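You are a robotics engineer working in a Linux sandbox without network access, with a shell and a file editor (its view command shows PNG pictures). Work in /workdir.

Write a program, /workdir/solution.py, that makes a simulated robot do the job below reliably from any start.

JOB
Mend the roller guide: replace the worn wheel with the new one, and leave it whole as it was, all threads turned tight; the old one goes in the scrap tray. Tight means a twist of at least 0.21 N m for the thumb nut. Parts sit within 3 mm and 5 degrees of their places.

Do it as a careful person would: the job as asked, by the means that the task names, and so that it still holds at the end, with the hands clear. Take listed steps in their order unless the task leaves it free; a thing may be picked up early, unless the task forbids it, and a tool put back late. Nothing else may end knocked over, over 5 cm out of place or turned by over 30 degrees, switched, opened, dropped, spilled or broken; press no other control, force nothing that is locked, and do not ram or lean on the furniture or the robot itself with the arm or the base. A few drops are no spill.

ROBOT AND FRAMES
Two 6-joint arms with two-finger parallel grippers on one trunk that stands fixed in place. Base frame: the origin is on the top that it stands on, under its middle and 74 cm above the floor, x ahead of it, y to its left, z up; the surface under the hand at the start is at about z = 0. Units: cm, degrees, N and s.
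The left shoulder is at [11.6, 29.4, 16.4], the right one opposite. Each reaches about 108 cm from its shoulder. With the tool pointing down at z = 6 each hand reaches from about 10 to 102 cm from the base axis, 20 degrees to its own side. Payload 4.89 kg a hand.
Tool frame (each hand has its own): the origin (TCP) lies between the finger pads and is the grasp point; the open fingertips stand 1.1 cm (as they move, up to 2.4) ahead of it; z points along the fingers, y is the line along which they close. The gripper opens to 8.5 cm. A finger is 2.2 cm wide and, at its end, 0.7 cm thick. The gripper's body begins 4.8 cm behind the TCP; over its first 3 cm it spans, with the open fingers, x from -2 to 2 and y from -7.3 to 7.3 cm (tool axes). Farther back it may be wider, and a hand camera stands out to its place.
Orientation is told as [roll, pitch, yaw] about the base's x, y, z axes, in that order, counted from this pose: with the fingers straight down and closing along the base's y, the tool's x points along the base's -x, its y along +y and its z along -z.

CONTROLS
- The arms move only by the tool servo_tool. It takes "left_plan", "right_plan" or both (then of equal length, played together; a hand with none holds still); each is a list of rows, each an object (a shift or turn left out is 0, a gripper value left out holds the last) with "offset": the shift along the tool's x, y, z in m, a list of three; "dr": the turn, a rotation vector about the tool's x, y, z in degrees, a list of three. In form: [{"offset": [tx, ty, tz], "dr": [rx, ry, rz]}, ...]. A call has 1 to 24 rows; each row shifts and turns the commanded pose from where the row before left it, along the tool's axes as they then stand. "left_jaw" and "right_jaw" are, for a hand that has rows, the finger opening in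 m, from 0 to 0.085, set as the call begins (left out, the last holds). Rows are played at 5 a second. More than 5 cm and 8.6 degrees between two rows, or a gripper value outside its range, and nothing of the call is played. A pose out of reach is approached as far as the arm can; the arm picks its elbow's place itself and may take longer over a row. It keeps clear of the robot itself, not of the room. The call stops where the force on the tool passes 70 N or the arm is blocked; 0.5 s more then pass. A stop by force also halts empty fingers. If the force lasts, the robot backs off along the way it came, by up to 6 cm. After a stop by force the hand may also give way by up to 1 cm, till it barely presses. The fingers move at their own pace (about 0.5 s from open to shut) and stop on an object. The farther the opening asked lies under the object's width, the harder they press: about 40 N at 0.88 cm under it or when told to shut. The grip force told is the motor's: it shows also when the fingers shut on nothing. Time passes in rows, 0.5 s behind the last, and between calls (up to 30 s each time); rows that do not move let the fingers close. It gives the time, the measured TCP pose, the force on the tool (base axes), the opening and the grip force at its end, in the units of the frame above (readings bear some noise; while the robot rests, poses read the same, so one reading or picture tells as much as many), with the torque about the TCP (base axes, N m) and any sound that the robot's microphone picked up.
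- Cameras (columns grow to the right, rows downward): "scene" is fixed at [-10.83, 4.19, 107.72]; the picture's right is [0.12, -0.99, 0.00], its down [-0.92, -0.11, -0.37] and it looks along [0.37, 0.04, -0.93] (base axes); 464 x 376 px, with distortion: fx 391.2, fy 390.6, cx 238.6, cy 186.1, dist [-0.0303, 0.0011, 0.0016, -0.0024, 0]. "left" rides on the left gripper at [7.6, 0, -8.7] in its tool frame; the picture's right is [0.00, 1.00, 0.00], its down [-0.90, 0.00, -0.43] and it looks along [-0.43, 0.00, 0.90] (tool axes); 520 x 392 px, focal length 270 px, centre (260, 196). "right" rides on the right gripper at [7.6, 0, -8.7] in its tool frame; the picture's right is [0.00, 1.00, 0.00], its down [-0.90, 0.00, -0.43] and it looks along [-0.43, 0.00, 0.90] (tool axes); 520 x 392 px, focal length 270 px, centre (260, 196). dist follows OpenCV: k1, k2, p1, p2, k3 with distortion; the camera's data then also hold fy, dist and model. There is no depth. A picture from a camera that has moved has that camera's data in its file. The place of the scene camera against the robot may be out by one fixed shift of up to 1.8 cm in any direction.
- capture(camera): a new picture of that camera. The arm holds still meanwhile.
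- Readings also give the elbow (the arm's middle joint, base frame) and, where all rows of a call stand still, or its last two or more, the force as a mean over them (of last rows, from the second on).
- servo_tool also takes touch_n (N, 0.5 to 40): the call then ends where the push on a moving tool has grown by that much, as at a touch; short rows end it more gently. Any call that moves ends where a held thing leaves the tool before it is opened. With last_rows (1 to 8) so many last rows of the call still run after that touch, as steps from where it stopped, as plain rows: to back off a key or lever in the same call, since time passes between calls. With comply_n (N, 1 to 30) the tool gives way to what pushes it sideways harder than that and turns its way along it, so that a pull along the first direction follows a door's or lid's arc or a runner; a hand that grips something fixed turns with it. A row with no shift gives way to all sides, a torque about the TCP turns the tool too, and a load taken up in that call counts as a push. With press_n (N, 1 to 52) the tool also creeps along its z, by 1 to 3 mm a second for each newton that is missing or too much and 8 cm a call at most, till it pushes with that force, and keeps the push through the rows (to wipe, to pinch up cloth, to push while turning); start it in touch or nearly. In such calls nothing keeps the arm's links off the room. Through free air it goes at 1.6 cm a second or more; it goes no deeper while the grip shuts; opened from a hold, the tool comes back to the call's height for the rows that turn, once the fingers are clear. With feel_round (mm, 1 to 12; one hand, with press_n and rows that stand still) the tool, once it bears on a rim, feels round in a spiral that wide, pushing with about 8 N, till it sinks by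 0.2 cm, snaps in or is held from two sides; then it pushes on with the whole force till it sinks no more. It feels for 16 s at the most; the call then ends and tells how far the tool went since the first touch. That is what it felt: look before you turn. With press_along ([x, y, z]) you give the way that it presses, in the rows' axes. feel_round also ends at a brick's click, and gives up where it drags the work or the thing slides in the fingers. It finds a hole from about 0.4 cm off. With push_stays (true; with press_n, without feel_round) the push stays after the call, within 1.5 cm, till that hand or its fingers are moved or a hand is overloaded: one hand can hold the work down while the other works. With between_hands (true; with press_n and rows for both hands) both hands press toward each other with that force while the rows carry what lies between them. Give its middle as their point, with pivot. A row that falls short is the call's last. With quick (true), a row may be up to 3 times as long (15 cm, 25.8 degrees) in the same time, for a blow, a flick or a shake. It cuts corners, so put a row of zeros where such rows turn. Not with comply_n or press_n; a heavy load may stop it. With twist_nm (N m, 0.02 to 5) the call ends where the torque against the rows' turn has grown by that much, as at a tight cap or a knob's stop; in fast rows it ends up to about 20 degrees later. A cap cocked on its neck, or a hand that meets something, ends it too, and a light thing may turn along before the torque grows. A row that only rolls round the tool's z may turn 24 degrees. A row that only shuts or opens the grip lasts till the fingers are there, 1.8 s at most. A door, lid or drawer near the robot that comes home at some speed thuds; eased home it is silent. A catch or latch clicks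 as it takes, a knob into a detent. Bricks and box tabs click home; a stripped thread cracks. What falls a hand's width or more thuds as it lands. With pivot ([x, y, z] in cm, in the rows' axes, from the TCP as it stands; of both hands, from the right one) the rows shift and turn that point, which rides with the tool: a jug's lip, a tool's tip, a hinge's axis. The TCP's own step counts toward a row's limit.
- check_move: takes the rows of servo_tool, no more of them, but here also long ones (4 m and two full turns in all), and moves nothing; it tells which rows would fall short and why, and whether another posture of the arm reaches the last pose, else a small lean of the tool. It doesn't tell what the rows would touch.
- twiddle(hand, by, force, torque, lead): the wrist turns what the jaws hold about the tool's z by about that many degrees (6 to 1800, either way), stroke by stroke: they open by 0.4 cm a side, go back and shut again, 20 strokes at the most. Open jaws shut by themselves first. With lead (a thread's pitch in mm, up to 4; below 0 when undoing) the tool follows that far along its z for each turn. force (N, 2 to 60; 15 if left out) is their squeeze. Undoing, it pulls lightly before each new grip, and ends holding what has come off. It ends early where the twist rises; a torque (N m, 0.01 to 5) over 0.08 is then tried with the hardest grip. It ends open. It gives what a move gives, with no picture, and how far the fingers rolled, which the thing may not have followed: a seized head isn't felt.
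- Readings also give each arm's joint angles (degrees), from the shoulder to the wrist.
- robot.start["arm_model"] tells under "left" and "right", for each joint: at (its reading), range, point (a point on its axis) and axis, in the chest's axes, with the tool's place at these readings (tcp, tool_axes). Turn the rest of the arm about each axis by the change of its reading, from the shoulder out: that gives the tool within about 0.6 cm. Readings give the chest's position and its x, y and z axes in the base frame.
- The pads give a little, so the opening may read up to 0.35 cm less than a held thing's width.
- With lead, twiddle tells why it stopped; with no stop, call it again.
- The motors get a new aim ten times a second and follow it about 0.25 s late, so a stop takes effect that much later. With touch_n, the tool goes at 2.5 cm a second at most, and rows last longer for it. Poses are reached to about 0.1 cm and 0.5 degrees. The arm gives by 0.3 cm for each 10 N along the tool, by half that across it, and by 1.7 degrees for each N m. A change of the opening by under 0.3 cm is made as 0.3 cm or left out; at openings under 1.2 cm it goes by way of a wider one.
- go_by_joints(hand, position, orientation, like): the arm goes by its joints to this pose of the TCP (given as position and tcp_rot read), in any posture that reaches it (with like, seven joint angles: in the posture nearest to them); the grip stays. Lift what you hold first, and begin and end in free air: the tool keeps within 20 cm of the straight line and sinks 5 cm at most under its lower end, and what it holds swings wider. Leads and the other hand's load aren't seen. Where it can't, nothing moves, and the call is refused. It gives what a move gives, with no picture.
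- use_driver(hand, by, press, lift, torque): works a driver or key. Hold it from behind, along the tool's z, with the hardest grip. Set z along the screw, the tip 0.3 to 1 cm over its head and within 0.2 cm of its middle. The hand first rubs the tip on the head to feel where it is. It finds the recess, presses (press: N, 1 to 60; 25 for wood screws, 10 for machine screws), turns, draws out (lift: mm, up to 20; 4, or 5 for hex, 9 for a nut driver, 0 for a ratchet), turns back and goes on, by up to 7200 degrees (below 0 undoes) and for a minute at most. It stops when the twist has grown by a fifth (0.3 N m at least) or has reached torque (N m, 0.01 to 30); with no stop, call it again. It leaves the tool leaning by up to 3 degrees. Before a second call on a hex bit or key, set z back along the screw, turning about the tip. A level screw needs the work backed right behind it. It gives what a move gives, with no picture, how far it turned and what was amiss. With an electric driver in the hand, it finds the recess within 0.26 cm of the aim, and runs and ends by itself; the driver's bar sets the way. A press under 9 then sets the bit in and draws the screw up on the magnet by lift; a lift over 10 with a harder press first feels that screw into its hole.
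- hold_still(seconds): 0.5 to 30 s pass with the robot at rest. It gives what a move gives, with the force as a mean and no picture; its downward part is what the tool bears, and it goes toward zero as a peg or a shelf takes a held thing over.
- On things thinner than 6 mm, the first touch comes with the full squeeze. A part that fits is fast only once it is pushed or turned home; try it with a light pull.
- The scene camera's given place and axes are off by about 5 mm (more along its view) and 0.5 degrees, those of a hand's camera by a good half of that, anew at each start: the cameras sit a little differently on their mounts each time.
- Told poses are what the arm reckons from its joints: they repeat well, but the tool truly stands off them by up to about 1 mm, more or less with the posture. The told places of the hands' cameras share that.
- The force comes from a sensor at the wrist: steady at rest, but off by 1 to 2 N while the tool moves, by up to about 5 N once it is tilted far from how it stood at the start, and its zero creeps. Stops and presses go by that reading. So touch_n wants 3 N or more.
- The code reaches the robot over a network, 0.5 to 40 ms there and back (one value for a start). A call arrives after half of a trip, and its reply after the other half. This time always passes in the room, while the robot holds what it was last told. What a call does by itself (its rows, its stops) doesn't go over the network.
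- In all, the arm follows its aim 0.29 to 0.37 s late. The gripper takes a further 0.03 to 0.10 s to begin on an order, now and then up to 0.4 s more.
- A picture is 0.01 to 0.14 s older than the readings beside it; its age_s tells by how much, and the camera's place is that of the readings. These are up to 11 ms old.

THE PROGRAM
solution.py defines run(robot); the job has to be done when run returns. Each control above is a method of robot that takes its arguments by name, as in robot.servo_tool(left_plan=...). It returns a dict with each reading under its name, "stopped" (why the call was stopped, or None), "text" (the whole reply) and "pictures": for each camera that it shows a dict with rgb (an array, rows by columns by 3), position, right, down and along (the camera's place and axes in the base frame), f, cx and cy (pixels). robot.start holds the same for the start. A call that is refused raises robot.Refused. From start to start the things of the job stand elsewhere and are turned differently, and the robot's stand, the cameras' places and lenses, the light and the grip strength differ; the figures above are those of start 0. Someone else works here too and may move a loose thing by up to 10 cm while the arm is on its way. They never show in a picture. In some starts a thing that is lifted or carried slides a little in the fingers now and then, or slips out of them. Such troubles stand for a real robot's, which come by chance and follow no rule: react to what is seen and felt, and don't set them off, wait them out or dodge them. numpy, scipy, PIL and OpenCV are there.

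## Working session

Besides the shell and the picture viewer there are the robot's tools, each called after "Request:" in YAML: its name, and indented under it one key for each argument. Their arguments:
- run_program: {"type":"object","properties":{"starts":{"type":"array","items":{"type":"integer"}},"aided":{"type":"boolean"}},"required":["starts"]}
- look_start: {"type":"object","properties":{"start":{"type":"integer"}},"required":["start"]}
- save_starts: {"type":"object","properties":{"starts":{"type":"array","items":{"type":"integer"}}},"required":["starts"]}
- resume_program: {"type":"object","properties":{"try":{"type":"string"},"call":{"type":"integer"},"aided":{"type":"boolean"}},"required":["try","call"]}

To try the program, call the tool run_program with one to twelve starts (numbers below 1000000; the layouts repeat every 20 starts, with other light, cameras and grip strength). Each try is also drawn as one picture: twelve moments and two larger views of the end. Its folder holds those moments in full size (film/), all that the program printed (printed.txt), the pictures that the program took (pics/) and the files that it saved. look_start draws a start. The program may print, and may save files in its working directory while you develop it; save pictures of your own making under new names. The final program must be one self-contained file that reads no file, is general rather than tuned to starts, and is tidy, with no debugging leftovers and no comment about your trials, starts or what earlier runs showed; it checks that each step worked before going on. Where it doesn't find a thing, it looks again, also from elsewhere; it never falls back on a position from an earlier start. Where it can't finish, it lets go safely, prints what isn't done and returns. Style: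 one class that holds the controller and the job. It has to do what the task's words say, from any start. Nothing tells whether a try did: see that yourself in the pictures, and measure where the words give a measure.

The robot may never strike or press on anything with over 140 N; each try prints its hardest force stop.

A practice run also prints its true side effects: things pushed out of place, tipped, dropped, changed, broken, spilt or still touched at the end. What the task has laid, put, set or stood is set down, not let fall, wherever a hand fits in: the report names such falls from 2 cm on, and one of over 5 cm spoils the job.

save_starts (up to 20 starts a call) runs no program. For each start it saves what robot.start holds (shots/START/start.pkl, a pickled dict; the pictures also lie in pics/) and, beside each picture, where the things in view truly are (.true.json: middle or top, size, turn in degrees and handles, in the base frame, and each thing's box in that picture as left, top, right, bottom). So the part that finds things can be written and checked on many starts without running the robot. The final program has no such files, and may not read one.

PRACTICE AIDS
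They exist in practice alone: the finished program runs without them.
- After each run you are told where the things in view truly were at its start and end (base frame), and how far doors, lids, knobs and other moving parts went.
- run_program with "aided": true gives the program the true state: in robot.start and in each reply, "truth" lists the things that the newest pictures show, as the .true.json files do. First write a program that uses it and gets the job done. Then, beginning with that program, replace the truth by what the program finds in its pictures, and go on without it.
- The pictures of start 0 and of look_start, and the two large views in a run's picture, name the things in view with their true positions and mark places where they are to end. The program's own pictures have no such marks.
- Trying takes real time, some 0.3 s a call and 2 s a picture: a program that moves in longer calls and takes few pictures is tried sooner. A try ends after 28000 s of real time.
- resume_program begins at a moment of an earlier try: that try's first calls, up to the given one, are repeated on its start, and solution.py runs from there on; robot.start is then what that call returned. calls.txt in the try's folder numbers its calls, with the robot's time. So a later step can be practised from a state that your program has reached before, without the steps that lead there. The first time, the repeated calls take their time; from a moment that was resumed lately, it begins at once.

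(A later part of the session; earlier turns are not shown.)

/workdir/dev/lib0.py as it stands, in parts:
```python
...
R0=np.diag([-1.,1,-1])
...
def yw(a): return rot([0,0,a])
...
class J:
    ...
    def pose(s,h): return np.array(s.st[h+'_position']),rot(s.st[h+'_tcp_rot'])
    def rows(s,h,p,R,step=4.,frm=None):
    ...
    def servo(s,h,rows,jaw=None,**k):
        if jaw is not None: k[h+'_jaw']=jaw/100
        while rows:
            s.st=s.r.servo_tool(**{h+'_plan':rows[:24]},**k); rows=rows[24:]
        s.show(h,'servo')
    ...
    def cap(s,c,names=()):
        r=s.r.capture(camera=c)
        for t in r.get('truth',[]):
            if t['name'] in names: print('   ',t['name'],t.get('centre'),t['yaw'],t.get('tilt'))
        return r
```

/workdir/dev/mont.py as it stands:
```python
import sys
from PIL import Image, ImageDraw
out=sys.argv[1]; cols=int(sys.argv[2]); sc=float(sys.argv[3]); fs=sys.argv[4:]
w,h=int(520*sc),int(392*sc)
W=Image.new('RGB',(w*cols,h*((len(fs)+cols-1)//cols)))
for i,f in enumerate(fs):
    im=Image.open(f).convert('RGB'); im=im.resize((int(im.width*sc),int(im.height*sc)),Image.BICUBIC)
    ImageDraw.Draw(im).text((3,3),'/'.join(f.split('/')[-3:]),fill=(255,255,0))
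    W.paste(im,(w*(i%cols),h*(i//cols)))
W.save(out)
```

```bash
cd /workdir; ls runs; cat runs/$(ls runs | tail -1)/printed.txt
```

```text
002_start1
003_start1
servo 1.1 right [53.97, -15.04, 38.01] [0.0, 0.0, 0.0] F [-0.3, 0.2, -0.6] T [-0.04, -0.03, 0.0] w 8.52 0.1 stop None []
hold 2.1 right [54.0, -15.03, 38.02] [0.0, 0.0, 0.0] F [-0.5, 0.2, -0.7] T [-0.04, -0.06, 0.01] w 8.52 0.0 stop None []
hold 4.6 right [54.0, -15.03, 38.03] [0.0, 0.0, 0.0] F [-0.6, 0.3, -0.7] T [-0.05, -0.06, 0.01] w 8.52 0.1 stop None []
servo 5.4 right [54.0, -15.03, 38.02] [0.0, 0.0, 0.0] F [-0.4, 0.1, -0.9] T [-0.02, -0.04, 0.0] w 8.52 0.1 stop None []
servo 7.6 right [26.48, -8.21, 29.94] [-0.1, -0.1, 0.0] F [0.3, 0.4, 0.2] T [-0.05, 0.07, 0.02] w 8.52 0.1 stop None []
hold 8.6 right [26.52, -8.22, 29.97] [0.0, 0.0, 0.0] F [0.5, 0.4, 0.2] T [-0.06, 0.09, 0.01] w 8.52 0.0 stop None []
hold 11.1 right [26.52, -8.22, 29.97] [0.0, 0.0, 0.0] F [0.5, 0.5, 0.2] T [-0.08, 0.09, 0.02] w 8.52 0.0 stop None []
servo 11.9 right [26.52, -8.22, 29.97] [0.0, 0.0, 0.0] F [0.5, 0.3, 0.2] T [-0.04, 0.09, 0.01] w 8.52 0.0 stop None []
servo 13.9 right [26.44, -8.16, 16.06] [0.0, 0.0, 0.0] F [-0.4, 0.2, 0.2] T [-0.05, -0.03, 0.0] w 5.01 0.1 stop None []
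hold 14.9 right [26.44, -8.16, 16.06] [0.0, 0.0, 0.0] F [-0.4, 0.3, 0.1] T [-0.06, -0.02, 0.0] w 5.01 0.2 stop None []
hold 17.5 right [26.44, -8.16, 16.06] [0.0, 0.0, 0.0] F [-0.2, 0.4, 0.2] T [-0.08, 0.0, 0.01] w 5.01 0.1 stop None []
servo 18.3 right [26.44, -8.16, 16.06] [0.0, 0.0, 0.0] F [-0.7, 0.2, -0.1] T [-0.05, -0.07, 0.01] w 5.01 0.1 stop None []
servo 19.7 right [26.52, -8.15, 15.96] [0.0, 0.0, 0.0] F [-0.6, 0.1, 0.3] T [-0.02, -0.06, -0.01] w 5.01 0.1 stop None []
servo 21.1 right [26.57, -8.26, 16.03] [0.0, 0.0, 0.0] F [-0.5, 0.3, 0.0] T [-0.04, -0.03, 0.01] w 5.01 0.0 stop None []
servo 23.1 right [26.44, -8.17, 12.6] [0.0, 0.0, 0.0] F [0.4, 0.4, 0.4] T [-0.07, 0.1, 0.0] w 5.01 0.0 stop None []
    thumb nut [26.5, 18.2, 10.6] -90.0 0
    thumb nut [26.5, -8.2, 10.6] -90.0 0
servo 25.1 right [26.44, -8.21, 12.61] [-0.1, 0.0, 0.0] F [1.4, -4.2, 1.3] T [0.0, 0.1, 0.02] w 3.12 19.6 stop None []
    thumb nut [26.5, 18.2, 10.6] -90.0 0
    thumb nut [26.5, -8.2, 10.6] -90.0 0
twiddle {'by': -360, 'force': 25, 'lead': -1.0} 49.7 right [26.5, -8.21, 12.71] [0.3, -0.2, -179.7] F [0.1, 0.1, 0.1] T [-0.03, 0.03, 0.0] w 4.68 0.1 stop None ['fingers rolled: -360.0', 'strokes: 3']
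    thumb nut [26.5, 18.2, 10.6] -90.0 0
    thumb nut [26.5, -8.2, 10.7] -90.0 0
twiddle {'by': -360, 'force': 25, 'lead': -1.0} 84.0 right [26.44, -8.27, 12.82] [-0.5, 0.2, -179.9] F [0.2, 0.5, -0.4] T [-0.08, 0.05, 0.01] w 4.6 0.0 stop None ['fingers rolled: -360.0', 'strokes: 3']
    thumb nut [26.5, 18.2, 10.6] -90.0 0
    thumb nut [26.4, -8.2, 10.9] -90.0 0
twiddle {'by': -720, 'force': 25, 'lead': -1.0} 148.0 right [26.37, -8.23, 13.09] [0.5, -0.2, 180.0] F [-0.1, 0.6, -1.1] T [-0.1, 0.04, 0.0] w 4.6 0.1 stop None ['fingers rolled: -720.0', 'strokes: 5']
    thumb nut [26.5, 18.2, 10.6] -90.0 0
    thumb nut [26.4, -8.2, 11.1] -90.0 0
twiddle {'by': -720, 'force': 25, 'lead': -1.0} 209.8 right [26.36, -8.25, 13.85] [0.7, -0.4, -179.8] F [-0.2, -0.1, -1.3] T [0.02, 0.01, 0.0] w 3.12 33.2 stop it has come off its thread and is still held ['fingers rolled: -720.0', 'strokes: 5', 'stopped: it has come off its thread and is still held']
    thumb nut [26.5, 18.2, 10.6] -90.0 0
    thumb nut [26.4, -8.2, 11.9] -90.0 1
time_s: 209.8
left_position: [62.68, 33.04, 28.99]
left_tcp_rot: [0.0, 0.0, 0.0]
left_contact_force: [0.1, 0.1, 0.3]
left_wrist_torque: [-0.02, 0.01, -0.01]
left_gripper_width: 8.52
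left_gripper_force: 0.1
left_joint angles: [-4.5, 9.4, 0.0, 88.1, 97.5, 90.0, -4.6]
left_elbow: [13.0, 41.89, 58.31]
right_position: [26.36, -8.25, 13.85]
right_tcp_rot: [0.7, -0.4, -179.8]
right_contact_force: [-0.2, -0.1, -1.3]
right_wrist_torque: [0.02, 0.01, 0.0]
right_gripper_width: 3.12
right_gripper_force: 33.2
right_joint angles: [39.2, -8.3, 0.0, 129.4, 120.4, 90.2, -141.0]
right_elbow: [0.8, -45.28, 58.5]
chest position: [0.03, 0.01, 16.41]
chest axes: [[1.0, 0.0, 0.0], [0.0, 1.0, 0.0], [0.0, 0.0, 1.0]]
fingers rolled: -720.0
strokes: 5
stopped: it has come off its thread and is still held
```

```bash
cd /workdir/runs/003_start1; cat calls.txt | tail -14; ls pics; python3 /workdir/dev/mont.py /workdir/dev/m.png 3 1.2 $(ls pics/*.png | tail -7)
```

```text
14 21.1 s servo_tool
15 23.1 s servo_tool
16 23.1 s capture
17 25.1 s servo_tool
18 25.1 s capture
19 25.1 s capture
20 49.7 s twiddle
21 49.7 s capture
22 84.0 s twiddle
23 84.0 s capture
24 148.0 s twiddle
25 148.0 s capture
26 209.8 s twiddle
27 209.8 s capture
000_left.json
000_left.png
000_right.json
000_right.png
000_scene.json
000_scene.png
020_right.json
020_right.png
022_right.json
022_right.png
023_scene.json
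023_scene.png
026_right.json
026_right.png
029_right.json
029_right.png
032_right.json
032_right.png
035_right.json
035_right.png
```

View /workdir/dev/m.png

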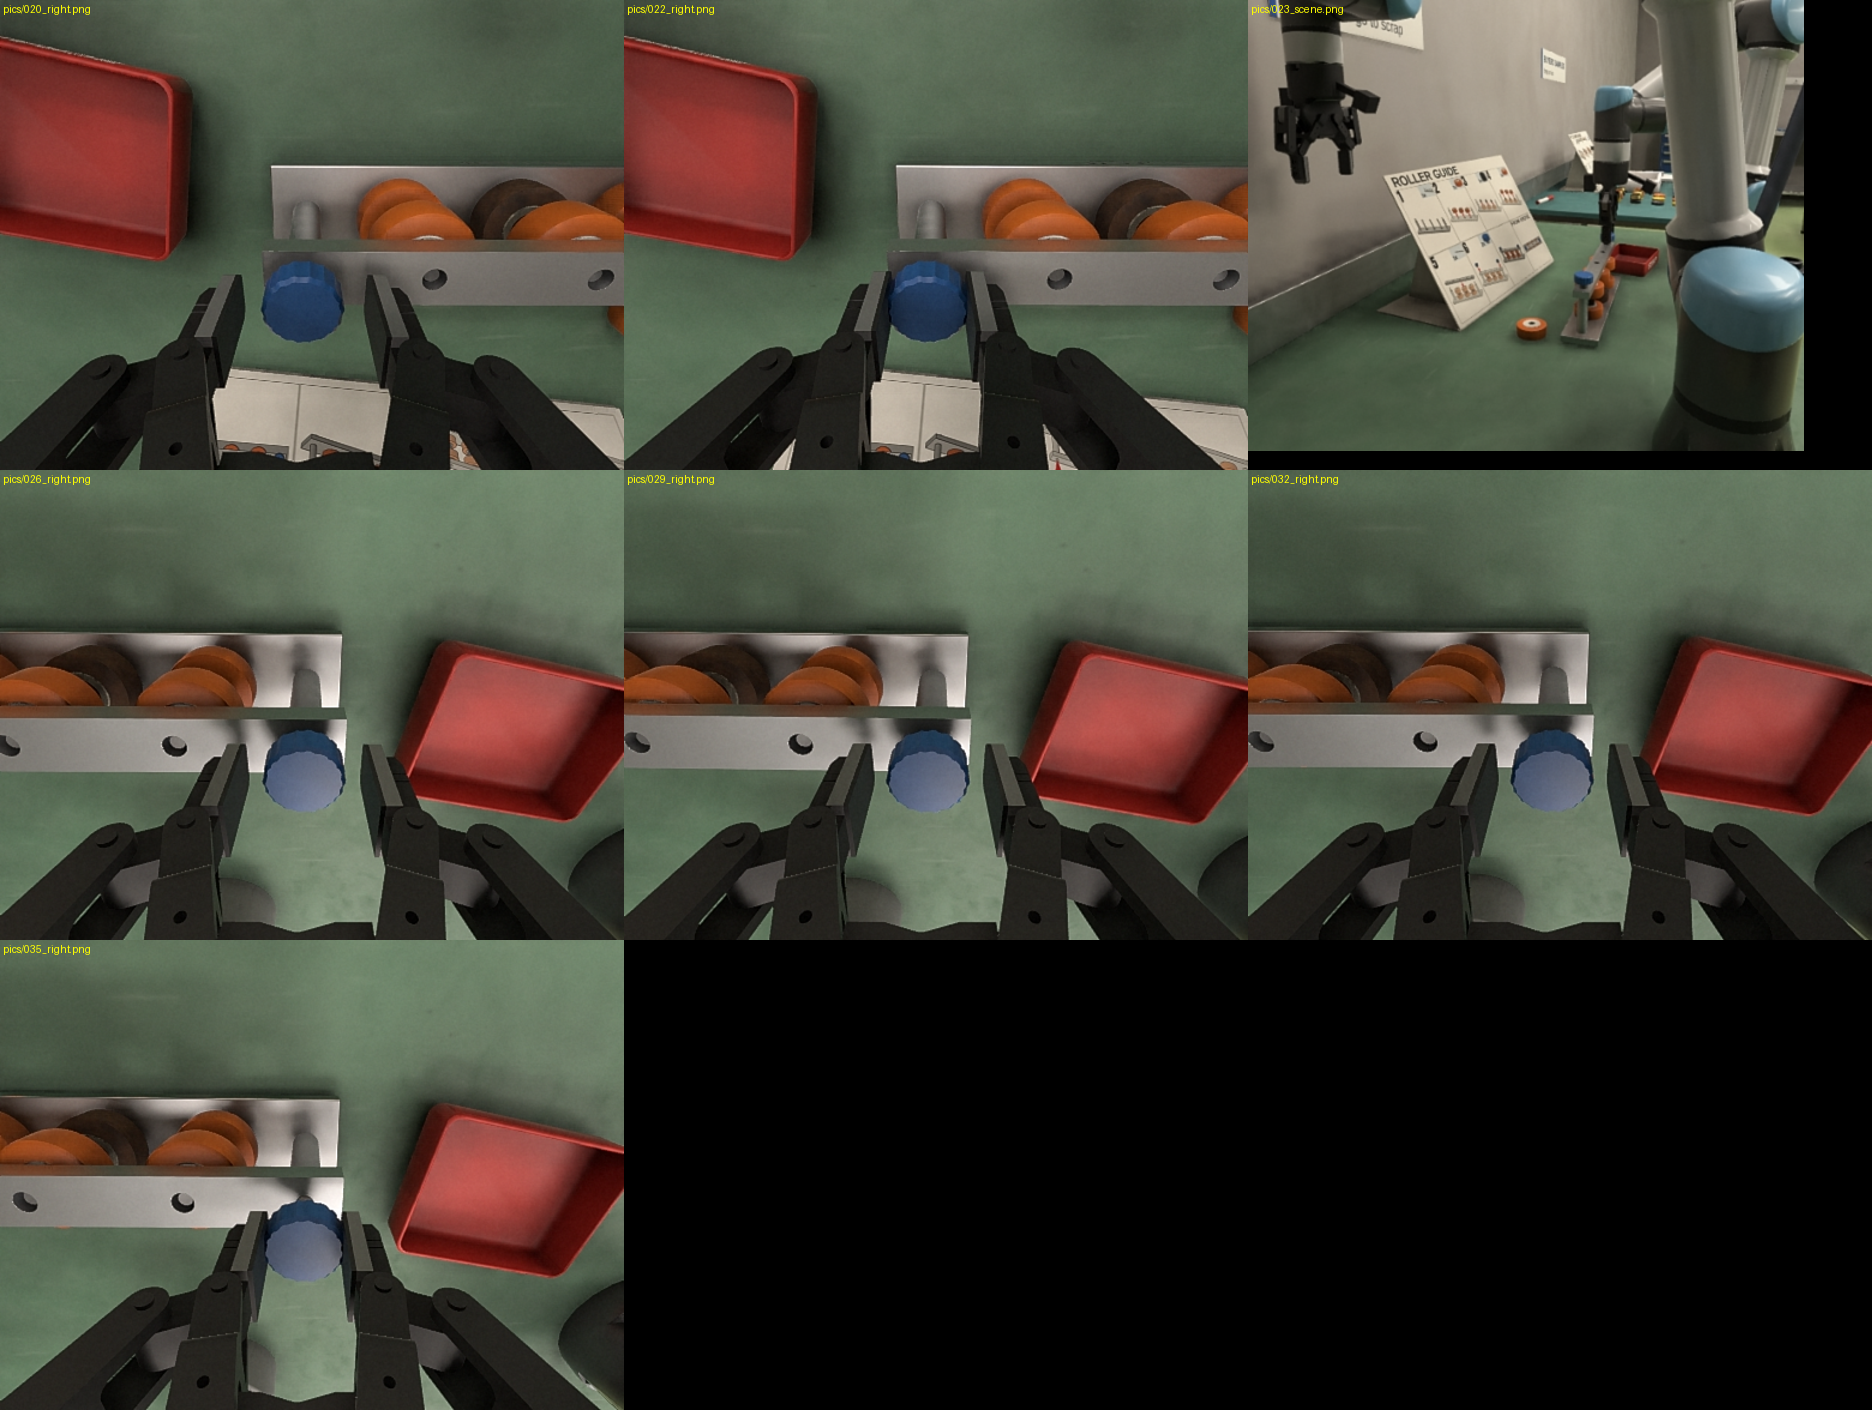

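```bash
cd /workdir && cat >> dev/lib0.py <<'EOF'
    # polar travel
    def uyaw(s,h):
        q=s.st[h+'_joint angles']; g=(q[0]-q[6]) if h=='right' else (q[6]-q[0])
        R=s.pose(h)[1]@R0; y=np.degrees(np.arctan2(R[1,0],R[0,0]))
        return y+360*round((g-y)/360)
    def path(s,h,p,yaw,frm=None,step=4.5,astep=8.):
        b=np.array([6,42. if h=='left' else -42.])
        p0,y0=frm or (s.pose(h)[0],s.uyaw(h))
        def pol(p,y): d=np.array(p[:2])-b; return np.array([np.hypot(*d),np.arctan2(d[1],d[0]),p[2],y])
        a,c=pol(p0,y0),pol(p,yaw)
        L=np.linalg.norm([c[0]-a[0],(c[1]-a[1])*max(a[0],c[0]),c[2]-a[2]])
        n=int(max(1,np.ceil(L/step),np.ceil(abs(c[3]-a[3])/astep)))
        out=[]
        for t in np.linspace(0,1,n+1)[1:]:
            v=a+(c-a)*t; out.append((np.array([b[0]+v[0]*np.cos(v[1]),b[1]+v[0]*np.sin(v[1]),v[2]]),yw(v[3])))
        return out
    def torows(s,h,poses):
        p0,Ra=s.pose(h); rows=[]
        for p,R in poses:
            rows.append({'offset':list(Ra.T@(p-p0)/100),'dr':list(Rot.from_matrix(Ra.T@R).as_rotvec(degrees=True))}); p0,Ra=p,R
        return rows
    def go(s,h,p,yaw,still=0,**k): s.servo(h,s.torows(h,s.path(h,p,yaw))+[Z]*still,**k)
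    def chk(s,h,pts):
        frm=None; poses=[]
        for p,y in pts:
            poses+=s.path(h,p,y,frm,step=25,astep=60); frm=(np.array(p,float),y)
        try: return s.r.check_move(**{h+'_plan':s.torows(h,poses)})['text'].replace('\n',' | ')+' (%d)'%len(poses)
        except s.r.Refused as e: return 'REF '+str(e)
EOF
cat dev/lib0.py > solution.py; cat >> solution.py <<'EOF'
def run(robot):
    j=J(robot)
    for h in ('left','right'):
        p=j.pose(h)[0]; j.go(h,[p[0],p[1],42],0)
    j.go('right',[36,-22,42],0,still=2); j.cap('right')
    j.go('left',[36,28,42],0,still=2); j.cap('left'); j.cap('scene')
    j.go('left',[-2,72,42],110,still=2); j.cap('left'); j.cap('scene')
    print(j.st['text'])
    j.go('right',[33,5,42],0,still=2); j.cap('right')
    W=[(17.5,32.6),(11.5,19.2),(15.5,-1.7),(15.8,6),(17.6,13.4),(17.4,21.6),(21.6,28.9),(28.5,33.6),(35,40)]
    T=[(10.6,-12.1),(25.1,-34.4),(19.4,-30.4),(20.5,-28.8),(14.3,-23.2),(19.8,-21.6),(25.1,-31.6)]
    first=robot.start['left_position'][0]<46
    if first:
      for p in W+T:
        for y in (0,90,180,-90):
            t=time.time(); print('right',p,y,j.chk('right',[([p[0],p[1],25],y),([p[0],p[1],2.6],y)]),round(time.time()-t,1))
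    j.go('right',[28,5,40],180,still=2); j.cap('right')
    j.go('right',[28,-10,40],90,still=2); j.cap('right')
    j.go('right',[40,-30,42],0)
    j.go('right',[-2,-72,42],-110,still=2); j.cap('right'); j.cap('scene')
    print(j.st['text'])
    j.go('left',[33,12,42],0,still=2); j.cap('left')
    if first:
      for p in W+T:
        for y in (0,90,-180,-90):
            print('left',p,y,j.chk('left',[([p[0],p[1],25],y),([p[0],p[1],2.6],y)]))
EOF
```

```text
(no output)
```

Request:
run_program:
  starts: [14,0,19,15]
  aided: true

```text
start 14: the program ran to its end; ended at 38 s after 152 calls; force stops 0; side effects: none; picture: runs/004_start14/film.png
truly, at the start (base frame, cm): wheel middle [26.5, 17.4, 3.0], turned -90.0 degrees; black spacer middle [26.5, 17.4, 5.0], turned -90.0 degrees; wheel middle [26.5, 17.4, 7.0], turned -90.0 degrees; wheel middle [17.5, 32.6, 1.1], turned -85.0 degrees; black spacer middle [26.5, 10.0, 5.0], turned -90.0 degrees; wheel middle [26.5, 10.0, 7.0], turned -90.0 degrees; wheel middle [26.5, 2.6, 3.0], turned -90.0 degrees; black spacer middle [26.5, 2.6, 5.0], turned -90.0 degrees; wheel middle [26.5, 2.6, 7.0], turned -90.0 degrees; tie bar middle [26.5, 10.0, 8.8], turned -90.0 degrees; thumb nut middle [26.5, 23.2, 10.6], turned -90.0 degrees; thumb nut middle [26.5, -3.2, 10.6], turned -90.0 degrees; worn wheel middle [26.5, 10.0, 3.0], turned -90.0 degrees; scrap top [30.1, -16.0, 0.4], turned -86.0 degrees; leaflet middle [54.6, 22.5, 13.3], turned -94.0 degrees; guide base middle [26.5, 10.0, 5.1], turned -90.0 degrees
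truly, at the end (base frame, cm): wheel middle [26.5, 17.4, 3.0], turned -90.0 degrees; black spacer middle [26.5, 17.4, 5.0], turned -90.0 degrees; wheel middle [26.5, 17.4, 7.0], turned -90.0 degrees; wheel middle [17.5, 32.6, 1.1], turned -85.0 degrees; black spacer middle [26.5, 10.0, 5.0], turned -90.0 degrees; wheel middle [26.5, 10.0, 7.0], turned -90.0 degrees; wheel middle [26.5, 2.6, 3.0], turned -90.0 degrees; black spacer middle [26.5, 2.6, 5.0], turned -90.0 degrees; wheel middle [26.5, 2.6, 7.0], turned -90.0 degrees; tie bar middle [26.5, 10.0, 8.8], turned -90.0 degrees; thumb nut middle [26.5, 23.2, 10.6], turned -90.0 degrees; thumb nut middle [26.5, -3.2, 10.6], turned -90.0 degrees; worn wheel middle [26.5, 10.0, 3.0], turned -90.0 degrees; scrap top [30.1, -16.0, 0.4], turned -86.0 degrees; leaflet middle [54.6, 22.5, 13.3], turned -94.0 degrees; guide base middle [26.5, 10.0, 5.1], turned -90.0 degrees
he arm reaches the last pose) (5)
left (20.5, -28.8) -90 left hand would fall short: row 3, 4 (row 3: the arm would meet the other arm; short by 12.5 cm and 22.0 degrees; another posture of the arm reaches the last pose) (4)
left (14.3, -23.2) 0 left hand would fall short: row 3, 4 (row 3: the arm would meet the other arm; short by 8.3 cm and 0.0 degrees; another posture of the arm reaches the last pose) (4)
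left (14.3, -23.2) 90 left hand would fall short: row 3, 4 (row 3: the arm would meet the other arm; short by 8.5 cm and 16.0 degrees; another posture of the arm reaches the last pose) (4)
left (14.3, -23.2) -180 left hand would fall short: row 4, 5 (row 4: the arm would meet the other arm; short by 8.8 cm and 32.0 degrees; another posture of the arm reaches the last pose) (5)
left (14.3, -23.2) -90 left hand would fall short: row 3, 4 (row 3: the arm would meet the other arm; short by 8.3 cm and 16.0 degrees; another posture of the arm reaches the last pose) (4)
left (19.8, -21.6) 0 left hand would fall short: row 2, 3 (row 2: the arm would meet the other arm; short by 5.4 cm and 0.0 degrees; another posture of the arm reaches the last pose) (3)
left (19.8, -21.6) 90 left hand would fall short: row 2, 3 (row 2: the arm would meet the other arm; short by 5.4 cm and 11.0 degrees; another posture of the arm reaches the last pose) (3)
left (19.8, -21.6) -180 left hand would fall short: row 4, 5 (row 4: the arm would meet the other arm; short by 5.5 cm and 23.0 degrees; another posture of the arm reaches the last pose) (5)
left (19.8, -21.6) -90 left hand would fall short: row 2, 3 (row 2: the arm would meet the other arm; short by 5.4 cm and 12.0 degrees; another posture of the arm reaches the last pose) (3)
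left (25.1, -31.6) 0 left hand would fall short: row 3, 4 (row 3: the arm would meet the other arm; short by 11.7 cm and 0.0 degrees; another posture of the arm reaches the last pose) (4)
left (25.1, -31.6) 90 left hand would fall short: row 3, 4 (row 3: the arm would meet the other arm; short by 11.7 cm and 20.0 degrees; another posture of the arm reaches the last pose) (4)
left (25.1, -31.6) -180 left hand would fall short: row 4, 5 (row 4: the arm would meet the other arm; short by 11.5 cm and 40.0 degrees; another posture of the arm reaches the last pose) (5)
left (25.1, -31.6) -90 left hand would fall short: row 3, 4 (row 3: the arm would meet the other arm; short by 11.7 cm and 20.0 degrees; another posture of the arm reaches the last pose) (4)

start 0: the program ran to its end; ended at 39 s after 24 calls; force stops 0; side effects: none; picture: runs/004_start0/film.png
truly, at the start (base frame, cm): wheel middle [26.5, 17.4, 3.0], turned -90.0 degrees; wheel middle [26.5, 17.4, 7.0], turned -90.0 degrees; wheel middle [26.5, 10.0, 7.0], turned -90.0 degrees; wheel middle [26.5, 2.6, 3.0], turned -90.0 degrees; wheel middle [26.5, 2.6, 7.0], turned -90.0 degrees; tie bar middle [26.5, 10.0, 8.8], turned -90.0 degrees; thumb nut middle [26.5, 23.2, 10.6], turned -90.0 degrees; thumb nut middle [26.5, -3.2, 10.6], turned -90.0 degrees; worn wheel middle [26.5, 10.0, 3.0], turned -90.0 degrees; scrap top [19.8, -21.6, 0.4], turned -93.0 degrees; leaflet middle [48.3, 18.3, 13.3], turned -75.0 degrees; guide base middle [26.5, 10.0, 5.1], turned -90.0 degrees
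truly, at the end (base frame, cm): wheel middle [26.5, 17.4, 3.0], turned -90.0 degrees; wheel middle [26.5, 17.4, 7.0], turned -90.0 degrees; wheel middle [12.9, 27.8, 1.1], turned 24.0 degrees; wheel middle [26.5, 10.0, 7.0], turned -90.0 degrees; wheel middle [26.5, 2.6, 3.0], turned -90.0 degrees; wheel middle [26.5, 2.6, 7.0], turned -90.0 degrees; tie bar middle [26.5, 10.0, 8.8], turned -90.0 degrees; thumb nut middle [26.5, 23.2, 10.6], turned -90.0 degrees; thumb nut middle [26.5, -3.2, 10.6], turned -90.0 degrees; worn wheel middle [26.5, 10.0, 3.0], turned -90.0 degrees; scrap top [19.8, -21.6, 0.4], turned -93.0 degrees; leaflet middle [48.3, 18.3, 13.3], turned -75.0 degrees; guide base middle [26.5, 10.0, 5.1], turned -90.0 degrees
109.8] F [0.4, -0.1, 0.1] T [0.02, 0.06, 0.01] w 8.51 0.0 stop None []
time_s: 12.2
left_position: [-1.98, 72.03, 42.01]
left_tcp_rot: [-0.1, 0.2, 109.8]
left_contact_force: [0.4, -0.1, 0.1]
left_mean force: [-0.65, -0.47, 0.13]
left_wrist_torque: [0.02, 0.06, 0.01]
left_gripper_width: 8.51
left_gripper_force: 0.0
left_joint angles: [-130.5, -26.9, 0.0, 99.1, 72.0, 90.0, -20.6]
left_elbow: [19.0, 27.81, 54.3]
right_position: [36.04, -21.99, 41.94]
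right_tcp_rot: [0.0, 0.0, 0.0]
right_contact_force: [-0.6, 0.6, 0.4]
right_mean force: [-0.71, 0.51, 0.29]
right_wrist_torque: [-0.1, -0.08, 0.0]
right_gripper_width: 8.51
right_gripper_force: 0.1
right_joint angles: [11.9, -19.9, 0.0, 95.4, 75.6, 90.0, 11.8]
right_elbow: [-8.31, -44.31, 56.39]
left joints allow a turn about the tool's z of: [150.0, -190.0]
chest position: [0.0, 0.03, 16.42]
chest axes: [[1.0, 0.0001, 0.0], [-0.0001, 1.0, 0.0], [0.0, 0.0, 1.0]]
servo 14.7 right [32.99, 5.01, 42.01] [0.0, 0.0, 0.0] F [0.1, -0.2, -0.5] T [0.04, 0.02, -0.01] w 8.51 0.0 stop None []
servo 21.0 right [28.0, 4.99, 39.95] [0.1, 0.0, -179.9] F [0.4, -0.4, 0.3] T [0.03, 0.06, 0.02] w 8.51 0.0 stop None []
servo 24.5 right [27.96, -9.96, 39.95] [0.0, 0.1, 90.1] F [0.1, 0.3, 0.2] T [-0.05, 0.03, -0.01] w 8.51 0.1 stop None []
servo 27.6 right [39.99, -30.1, 41.92] [0.3, 0.0, -0.1] F [-0.1, 0.2, -0.7] T [-0.03, -0.02, -0.01] w 8.51 0.1 stop None []
servo 32.3 right [-2.04, -71.9, 42.11] [-0.1, 0.0, -110.0] F [0.4, -0.5, -0.3] T [0.08, 0.08, 0.01] w 8.51 0.0 stop None []
time_s: 32.3
left_position: [-1.98, 72.03, 42.01]
left_tcp_rot: [-0.1, 0.2, 109.8]
left_contact_force: [0.3, -0.2, 0.0]
left_mean force: [0.34, -0.09, -0.06]
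left_wrist_torque: [0.04, 0.05, 0.0]
left_gripper_width: 8.51
left_gripper_force: 0.1
left_joint angles: [-130.4, -26.9, 0.0, 99.1, 72.1, 90.0, -20.6]
left_elbow: [19.0, 27.81, 54.3]
right_position: [-2.04, -71.9, 42.11]
right_tcp_rot: [-0.1, 0.0, -110.0]
right_contact_force: [0.4, -0.5, -0.3]
right_mean force: [-0.38, 0.18, -0.39]
right_wrist_torque: [0.08, 0.08, 0.01]
right_gripper_width: 8.51
right_gripper_force: 0.0
right_joint angles: [-130.6, -27.1, 0.0, 99.2, 72.1, 90.1, -20.6]
right_elbow: [19.21, -27.7, 54.21]
right joints allow a turn about the tool's z of: [190.0, -150.0]
chest position: [0.0, 0.03, 16.42]
chest axes: [[1.0, -0.0001, 0.0], [0.0001, 1.0, 0.0], [0.0, 0.0, 1.0]]
servo 39.2 left [33.15, 12.14, 41.76] [0.2, 0.2, 0.4] F [-0.3, 0.1, 0.0] T [-0.02, -0.04, 0.0] w 8.51 0.2 stop None []

start 19: the program ran to its end; ended at 39 s after 24 calls; force stops 0; side effects: none; picture: runs/004_start19/film.png
truly, at the start (base frame, cm): wheel middle [26.5, 7.4, 3.0], turned -90.0 degrees; wheel middle [26.5, 7.4, 7.0], turned -90.0 degrees; wheel middle [28.5, 33.6, 1.1], turned -45.0 degrees; wheel middle [26.5, 0.0, 7.0], turned -90.0 degrees; wheel middle [26.5, -7.4, 3.0], turned -90.0 degrees; wheel middle [26.5, -7.4, 7.0], turned -90.0 degrees; tie bar middle [26.5, 0.0, 8.8], turned -90.0 degrees; thumb nut middle [26.5, 13.2, 10.6], turned -90.0 degrees; thumb nut middle [26.5, -13.2, 10.6], turned -90.0 degrees; worn wheel middle [26.5, 0.0, 3.0], turned -90.0 degrees; scrap top [25.1, -34.4, 0.4], turned -90.0 degrees; tape measure middle [64.0, -52.0, 3.3], turned -70.0 degrees; leaflet middle [56.6, 1.5, 13.3], turned -86.0 degrees
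truly, at the end (base frame, cm): wheel middle [26.5, 7.4, 3.0], turned -90.0 degrees; wheel middle [26.5, 7.4, 7.0], turned -90.0 degrees; wheel middle [28.5, 33.6, 1.1], turned -45.0 degrees; wheel middle [26.5, 0.0, 7.0], turned -90.0 degrees; wheel middle [26.5, -7.4, 3.0], turned -90.0 degrees; wheel middle [26.5, -7.4, 7.0], turned -90.0 degrees; tie bar middle [26.5, 0.0, 8.8], turned -90.0 degrees; thumb nut middle [26.5, 13.2, 10.6], turned -90.0 degrees; thumb nut middle [26.5, -13.2, 10.6], turned -90.0 degrees; worn wheel middle [26.5, 0.0, 3.0], turned -90.0 degrees; scrap top [25.1, -34.4, 0.4], turned -90.0 degrees; leaflet middle [56.6, 1.5, 13.3], turned -86.0 degrees; guide base middle [26.5, 0.0, 5.1], turned -90.0 degrees
] F [1.2, 0.2, 0.5] T [-0.05, 0.19, 0.02] w 8.51 0.1 stop None []
time_s: 11.9
left_position: [-1.75, 72.28, 41.95]
left_tcp_rot: [-0.1, 0.0, 109.6]
left_contact_force: [1.2, 0.2, 0.5]
left_mean force: [0.08, -0.29, 0.26]
left_wrist_torque: [-0.05, 0.19, 0.02]
left_gripper_width: 8.51
left_gripper_force: 0.1
left_joint angles: [-129.8, -26.8, 0.0, 99.2, 72.4, 89.9, -20.2]
left_elbow: [18.79, 27.7, 54.3]
right_position: [36.0, -22.16, 42.12]
right_tcp_rot: [-0.1, 0.1, 0.2]
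right_contact_force: [0.0, -0.2, -0.5]
right_mean force: [-0.04, 0.17, -0.46]
right_wrist_torque: [0.05, 0.01, -0.02]
right_gripper_width: 8.51
right_gripper_force: 0.1
right_joint angles: [11.7, -19.9, 0.0, 95.1, 75.1, 90.1, 11.5]
right_elbow: [-8.29, -44.2, 56.39]
left joints allow a turn about the tool's z of: [150.0, -190.0]
chest position: [-0.03, -0.0, 16.4]
chest axes: [[1.0, 0.0001, 0.0], [-0.0001, 1.0, 0.0], [0.0, 0.0, 1.0]]
servo 14.4 right [32.96, 5.04, 42.1] [0.0, 0.2, 0.2] F [-0.4, 0.3, 0.2] T [-0.01, -0.04, 0.0] w 8.51 0.0 stop None []
servo 20.8 right [28.1, 5.06, 39.99] [-0.2, 0.2, 179.6] F [-0.3, 0.3, -0.4] T [-0.01, -0.02, 0.0] w 8.51 0.1 stop None []
servo 24.2 right [28.04, -10.02, 40.01] [0.2, 0.0, 90.2] F [-0.2, 0.6, -0.2] T [-0.1, 0.01, -0.01] w 8.51 0.1 stop None []
servo 27.3 right [39.94, -30.08, 42.11] [0.2, 0.2, -0.2] F [-0.9, 0.6, -0.7] T [-0.07, -0.11, -0.01] w 8.51 0.1 stop None []
servo 31.9 right [-1.93, -72.04, 41.88] [0.1, 0.0, -109.9] F [-0.6, 0.2, -0.4] T [0.0, -0.07, -0.02] w 8.51 0.1 stop None []
time_s: 31.9
left_position: [-1.73, 72.27, 41.95]
left_tcp_rot: [0.0, 0.0, 109.6]
left_contact_force: [1.0, 0.0, 0.3]
left_mean force: [1.12, 0.15, 0.28]
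left_wrist_torque: [0.0, 0.16, 0.02]
left_gripper_width: 8.51
left_gripper_force: 0.1
left_joint angles: [-129.8, -26.8, 0.0, 99.2, 72.4, 90.0, -20.1]
left_elbow: [18.79, 27.7, 54.3]
right_position: [-1.93, -72.04, 41.88]
right_tcp_rot: [0.1, 0.0, -109.9]
right_contact_force: [-0.6, 0.2, -0.4]
right_mean force: [-1.26, 0.39, -0.53]
right_wrist_torque: [0.0, -0.07, -0.02]
right_gripper_width: 8.51
right_gripper_force: 0.1
right_joint angles: [-130.4, -27.1, 0.0, 99.4, 72.4, 89.8, -20.5]
right_elbow: [19.09, -27.69, 54.2]
right joints allow a turn about the tool's z of: [190.0, -150.0]
chest position: [-0.03, -0.0, 16.4]
chest axes: [[1.0, -0.0001, 0.0], [0.0001, 1.0, 0.0], [0.0, 0.0, 1.0]]
servo 38.5 left [32.98, 12.04, 41.94] [-0.3, -0.1, -0.2] F [0.9, 0.0, -0.1] T [0.01, 0.14, 0.0] w 8.51 0.0 stop None []

start 15: the program ran to its end; ended at 38 s after 24 calls; force stops 0; side effects: none; picture: runs/004_start15/film.png
truly, at the start (base frame, cm): wheel middle [31.5, 12.4, 3.0], turned -90.0 degrees; wheel middle [31.5, 12.4, 7.0], turned -90.0 degrees; wheel middle [11.5, 19.2, 1.1], turned 51.0 degrees; wheel middle [31.5, 5.0, 7.0], turned -90.0 degrees; wheel middle [31.5, -2.4, 3.0], turned -90.0 degrees; wheel middle [31.5, -2.4, 7.0], turned -90.0 degrees; tie bar middle [31.5, 5.0, 8.8], turned -90.0 degrees; thumb nut middle [31.5, 18.2, 10.6], turned -90.0 degrees; thumb nut middle [31.5, -8.2, 10.6], turned -90.0 degrees; worn wheel middle [31.5, 5.0, 3.0], turned -90.0 degrees; scrap top [45.2, -24.8, 0.4], turned -60.0 degrees; scrap tray middle [45.2, -24.8, 1.8], turned -60.0 degrees; leaflet middle [64.8, 7.5, 13.3], turned -88.0 degrees; tape measure middle [69.0, -47.0, 3.3], turned -70.0 degrees; guide base middle [31.5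, 5.0, 5.1], turned -90.0 degrees
truly, at the end (base frame, cm): wheel middle [31.5, 12.4, 3.0], turned -90.0 degrees; wheel middle [31.5, 12.4, 7.0], turned -90.0 degrees; wheel middle [11.5, 19.2, 1.1], turned 51.0 degrees; wheel middle [31.5, 5.0, 7.0], turned -90.0 degrees; wheel middle [31.5, -2.4, 3.0], turned -90.0 degrees; wheel middle [31.5, -2.4, 7.0], turned -90.0 degrees; tie bar middle [31.5, 5.0, 8.8], turned -90.0 degrees; thumb nut middle [31.5, 18.2, 10.6], turned -90.0 degrees; thumb nut middle [31.5, -8.2, 10.6], turned -90.0 degrees; worn wheel middle [31.5, 5.0, 3.0], turned -90.0 degrees; scrap top [45.2, -24.8, 0.4], turned -60.0 degrees; guide base middle [31.5, 5.0, 5.1], turned -90.0 degrees
0.1, 109.9] F [0.4, 0.2, -0.2] T [-0.04, 0.07, 0.0] w 8.51 0.0 stop None []
time_s: 11.2
left_position: [-1.99, 71.94, 41.96]
left_tcp_rot: [0.0, -0.1, 109.9]
left_contact_force: [0.4, 0.2, -0.2]
left_mean force: [-0.8, -0.24, -0.18]
left_wrist_torque: [-0.04, 0.07, 0.0]
left_gripper_width: 8.51
left_gripper_force: 0.0
left_joint angles: [-130.6, -27.2, 0.0, 99.5, 72.3, 89.9, -20.7]
left_elbow: [19.22, 27.7, 54.19]
right_position: [36.09, -21.99, 41.96]
right_tcp_rot: [0.0, 0.0, 0.0]
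right_contact_force: [0.2, 0.1, 0.7]
right_mean force: [0.14, 0.04, 0.55]
right_wrist_torque: [-0.01, 0.05, 0.0]
right_gripper_width: 8.51
right_gripper_force: 0.2
right_joint angles: [11.8, -19.8, 0.0, 95.4, 75.5, 90.0, 11.8]
right_elbow: [-8.19, -44.29, 56.39]
left joints allow a turn about the tool's z of: [150.0, -190.0]
chest position: [-0.0, 0.02, 16.39]
chest axes: [[1.0, 0.0001, 0.0], [-0.0001, 1.0, 0.0], [0.0, 0.0, 1.0]]
servo 13.8 right [32.9, 4.93, 42.05] [0.0, 0.0, 0.0] F [0.3, -0.4, 0.5] T [0.06, 0.02, 0.0] w 8.51 0.1 stop None []
servo 20.2 right [28.06, 5.02, 40.03] [0.2, 0.1, 179.8] F [0.6, 0.8, 0.0] T [-0.1, 0.09, -0.01] w 8.51 0.1 stop None []
servo 23.7 right [28.07, -10.0, 39.99] [0.0, -0.3, 90.3] F [0.4, 0.0, 0.2] T [0.01, 0.06, 0.01] w 8.51 0.1 stop None []
servo 26.8 right [39.99, -29.95, 41.99] [-0.1, 0.4, -0.1] F [0.2, -0.5, -0.1] T [0.07, 0.04, -0.01] w 8.51 0.0 stop None []
servo 31.5 right [-1.92, -72.09, 41.86] [0.2, 0.0, -109.8] F [0.4, -0.4, -0.3] T [0.07, 0.06, 0.0] w 8.51 0.0 stop None []
time_s: 31.5
left_position: [-1.99, 71.94, 41.96]
left_tcp_rot: [0.0, -0.1, 109.9]
left_contact_force: [0.2, 0.1, -0.5]
left_mean force: [0.27, 0.25, -0.58]
left_wrist_torque: [-0.02, 0.04, 0.0]
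left_gripper_width: 8.51
left_gripper_force: 0.0
left_joint angles: [-130.6, -27.2, 0.0, 99.5, 72.4, 89.9, -20.7]
left_elbow: [19.22, 27.7, 54.19]
right_position: [-1.92, -72.09, 41.86]
right_tcp_rot: [0.2, 0.0, -109.8]
right_contact_force: [0.4, -0.4, -0.3]
right_mean force: [-0.16, 0.22, 0.13]
right_wrist_torque: [0.07, 0.06, 0.0]
right_gripper_width: 8.51
right_gripper_force: 0.0
right_joint angles: [-130.4, -27.0, 0.0, 99.5, 72.4, 89.8, -20.6]
right_elbow: [19.1, -27.7, 54.28]
right joints allow a turn about the tool's z of: [190.0, -150.0]
chest position: [-0.0, 0.02, 16.39]
chest axes: [[1.0, -0.0001, 0.0], [0.0001, 1.0, 0.0], [0.0, 0.0, 1.0]]
servo 38.4 left [33.0, 12.13, 42.11] [-0.1, -0.2, 0.2] F [0.2, 0.6, -0.7] T [-0.09, 0.05, -0.01] w 8.51 0.1 stop None []
```

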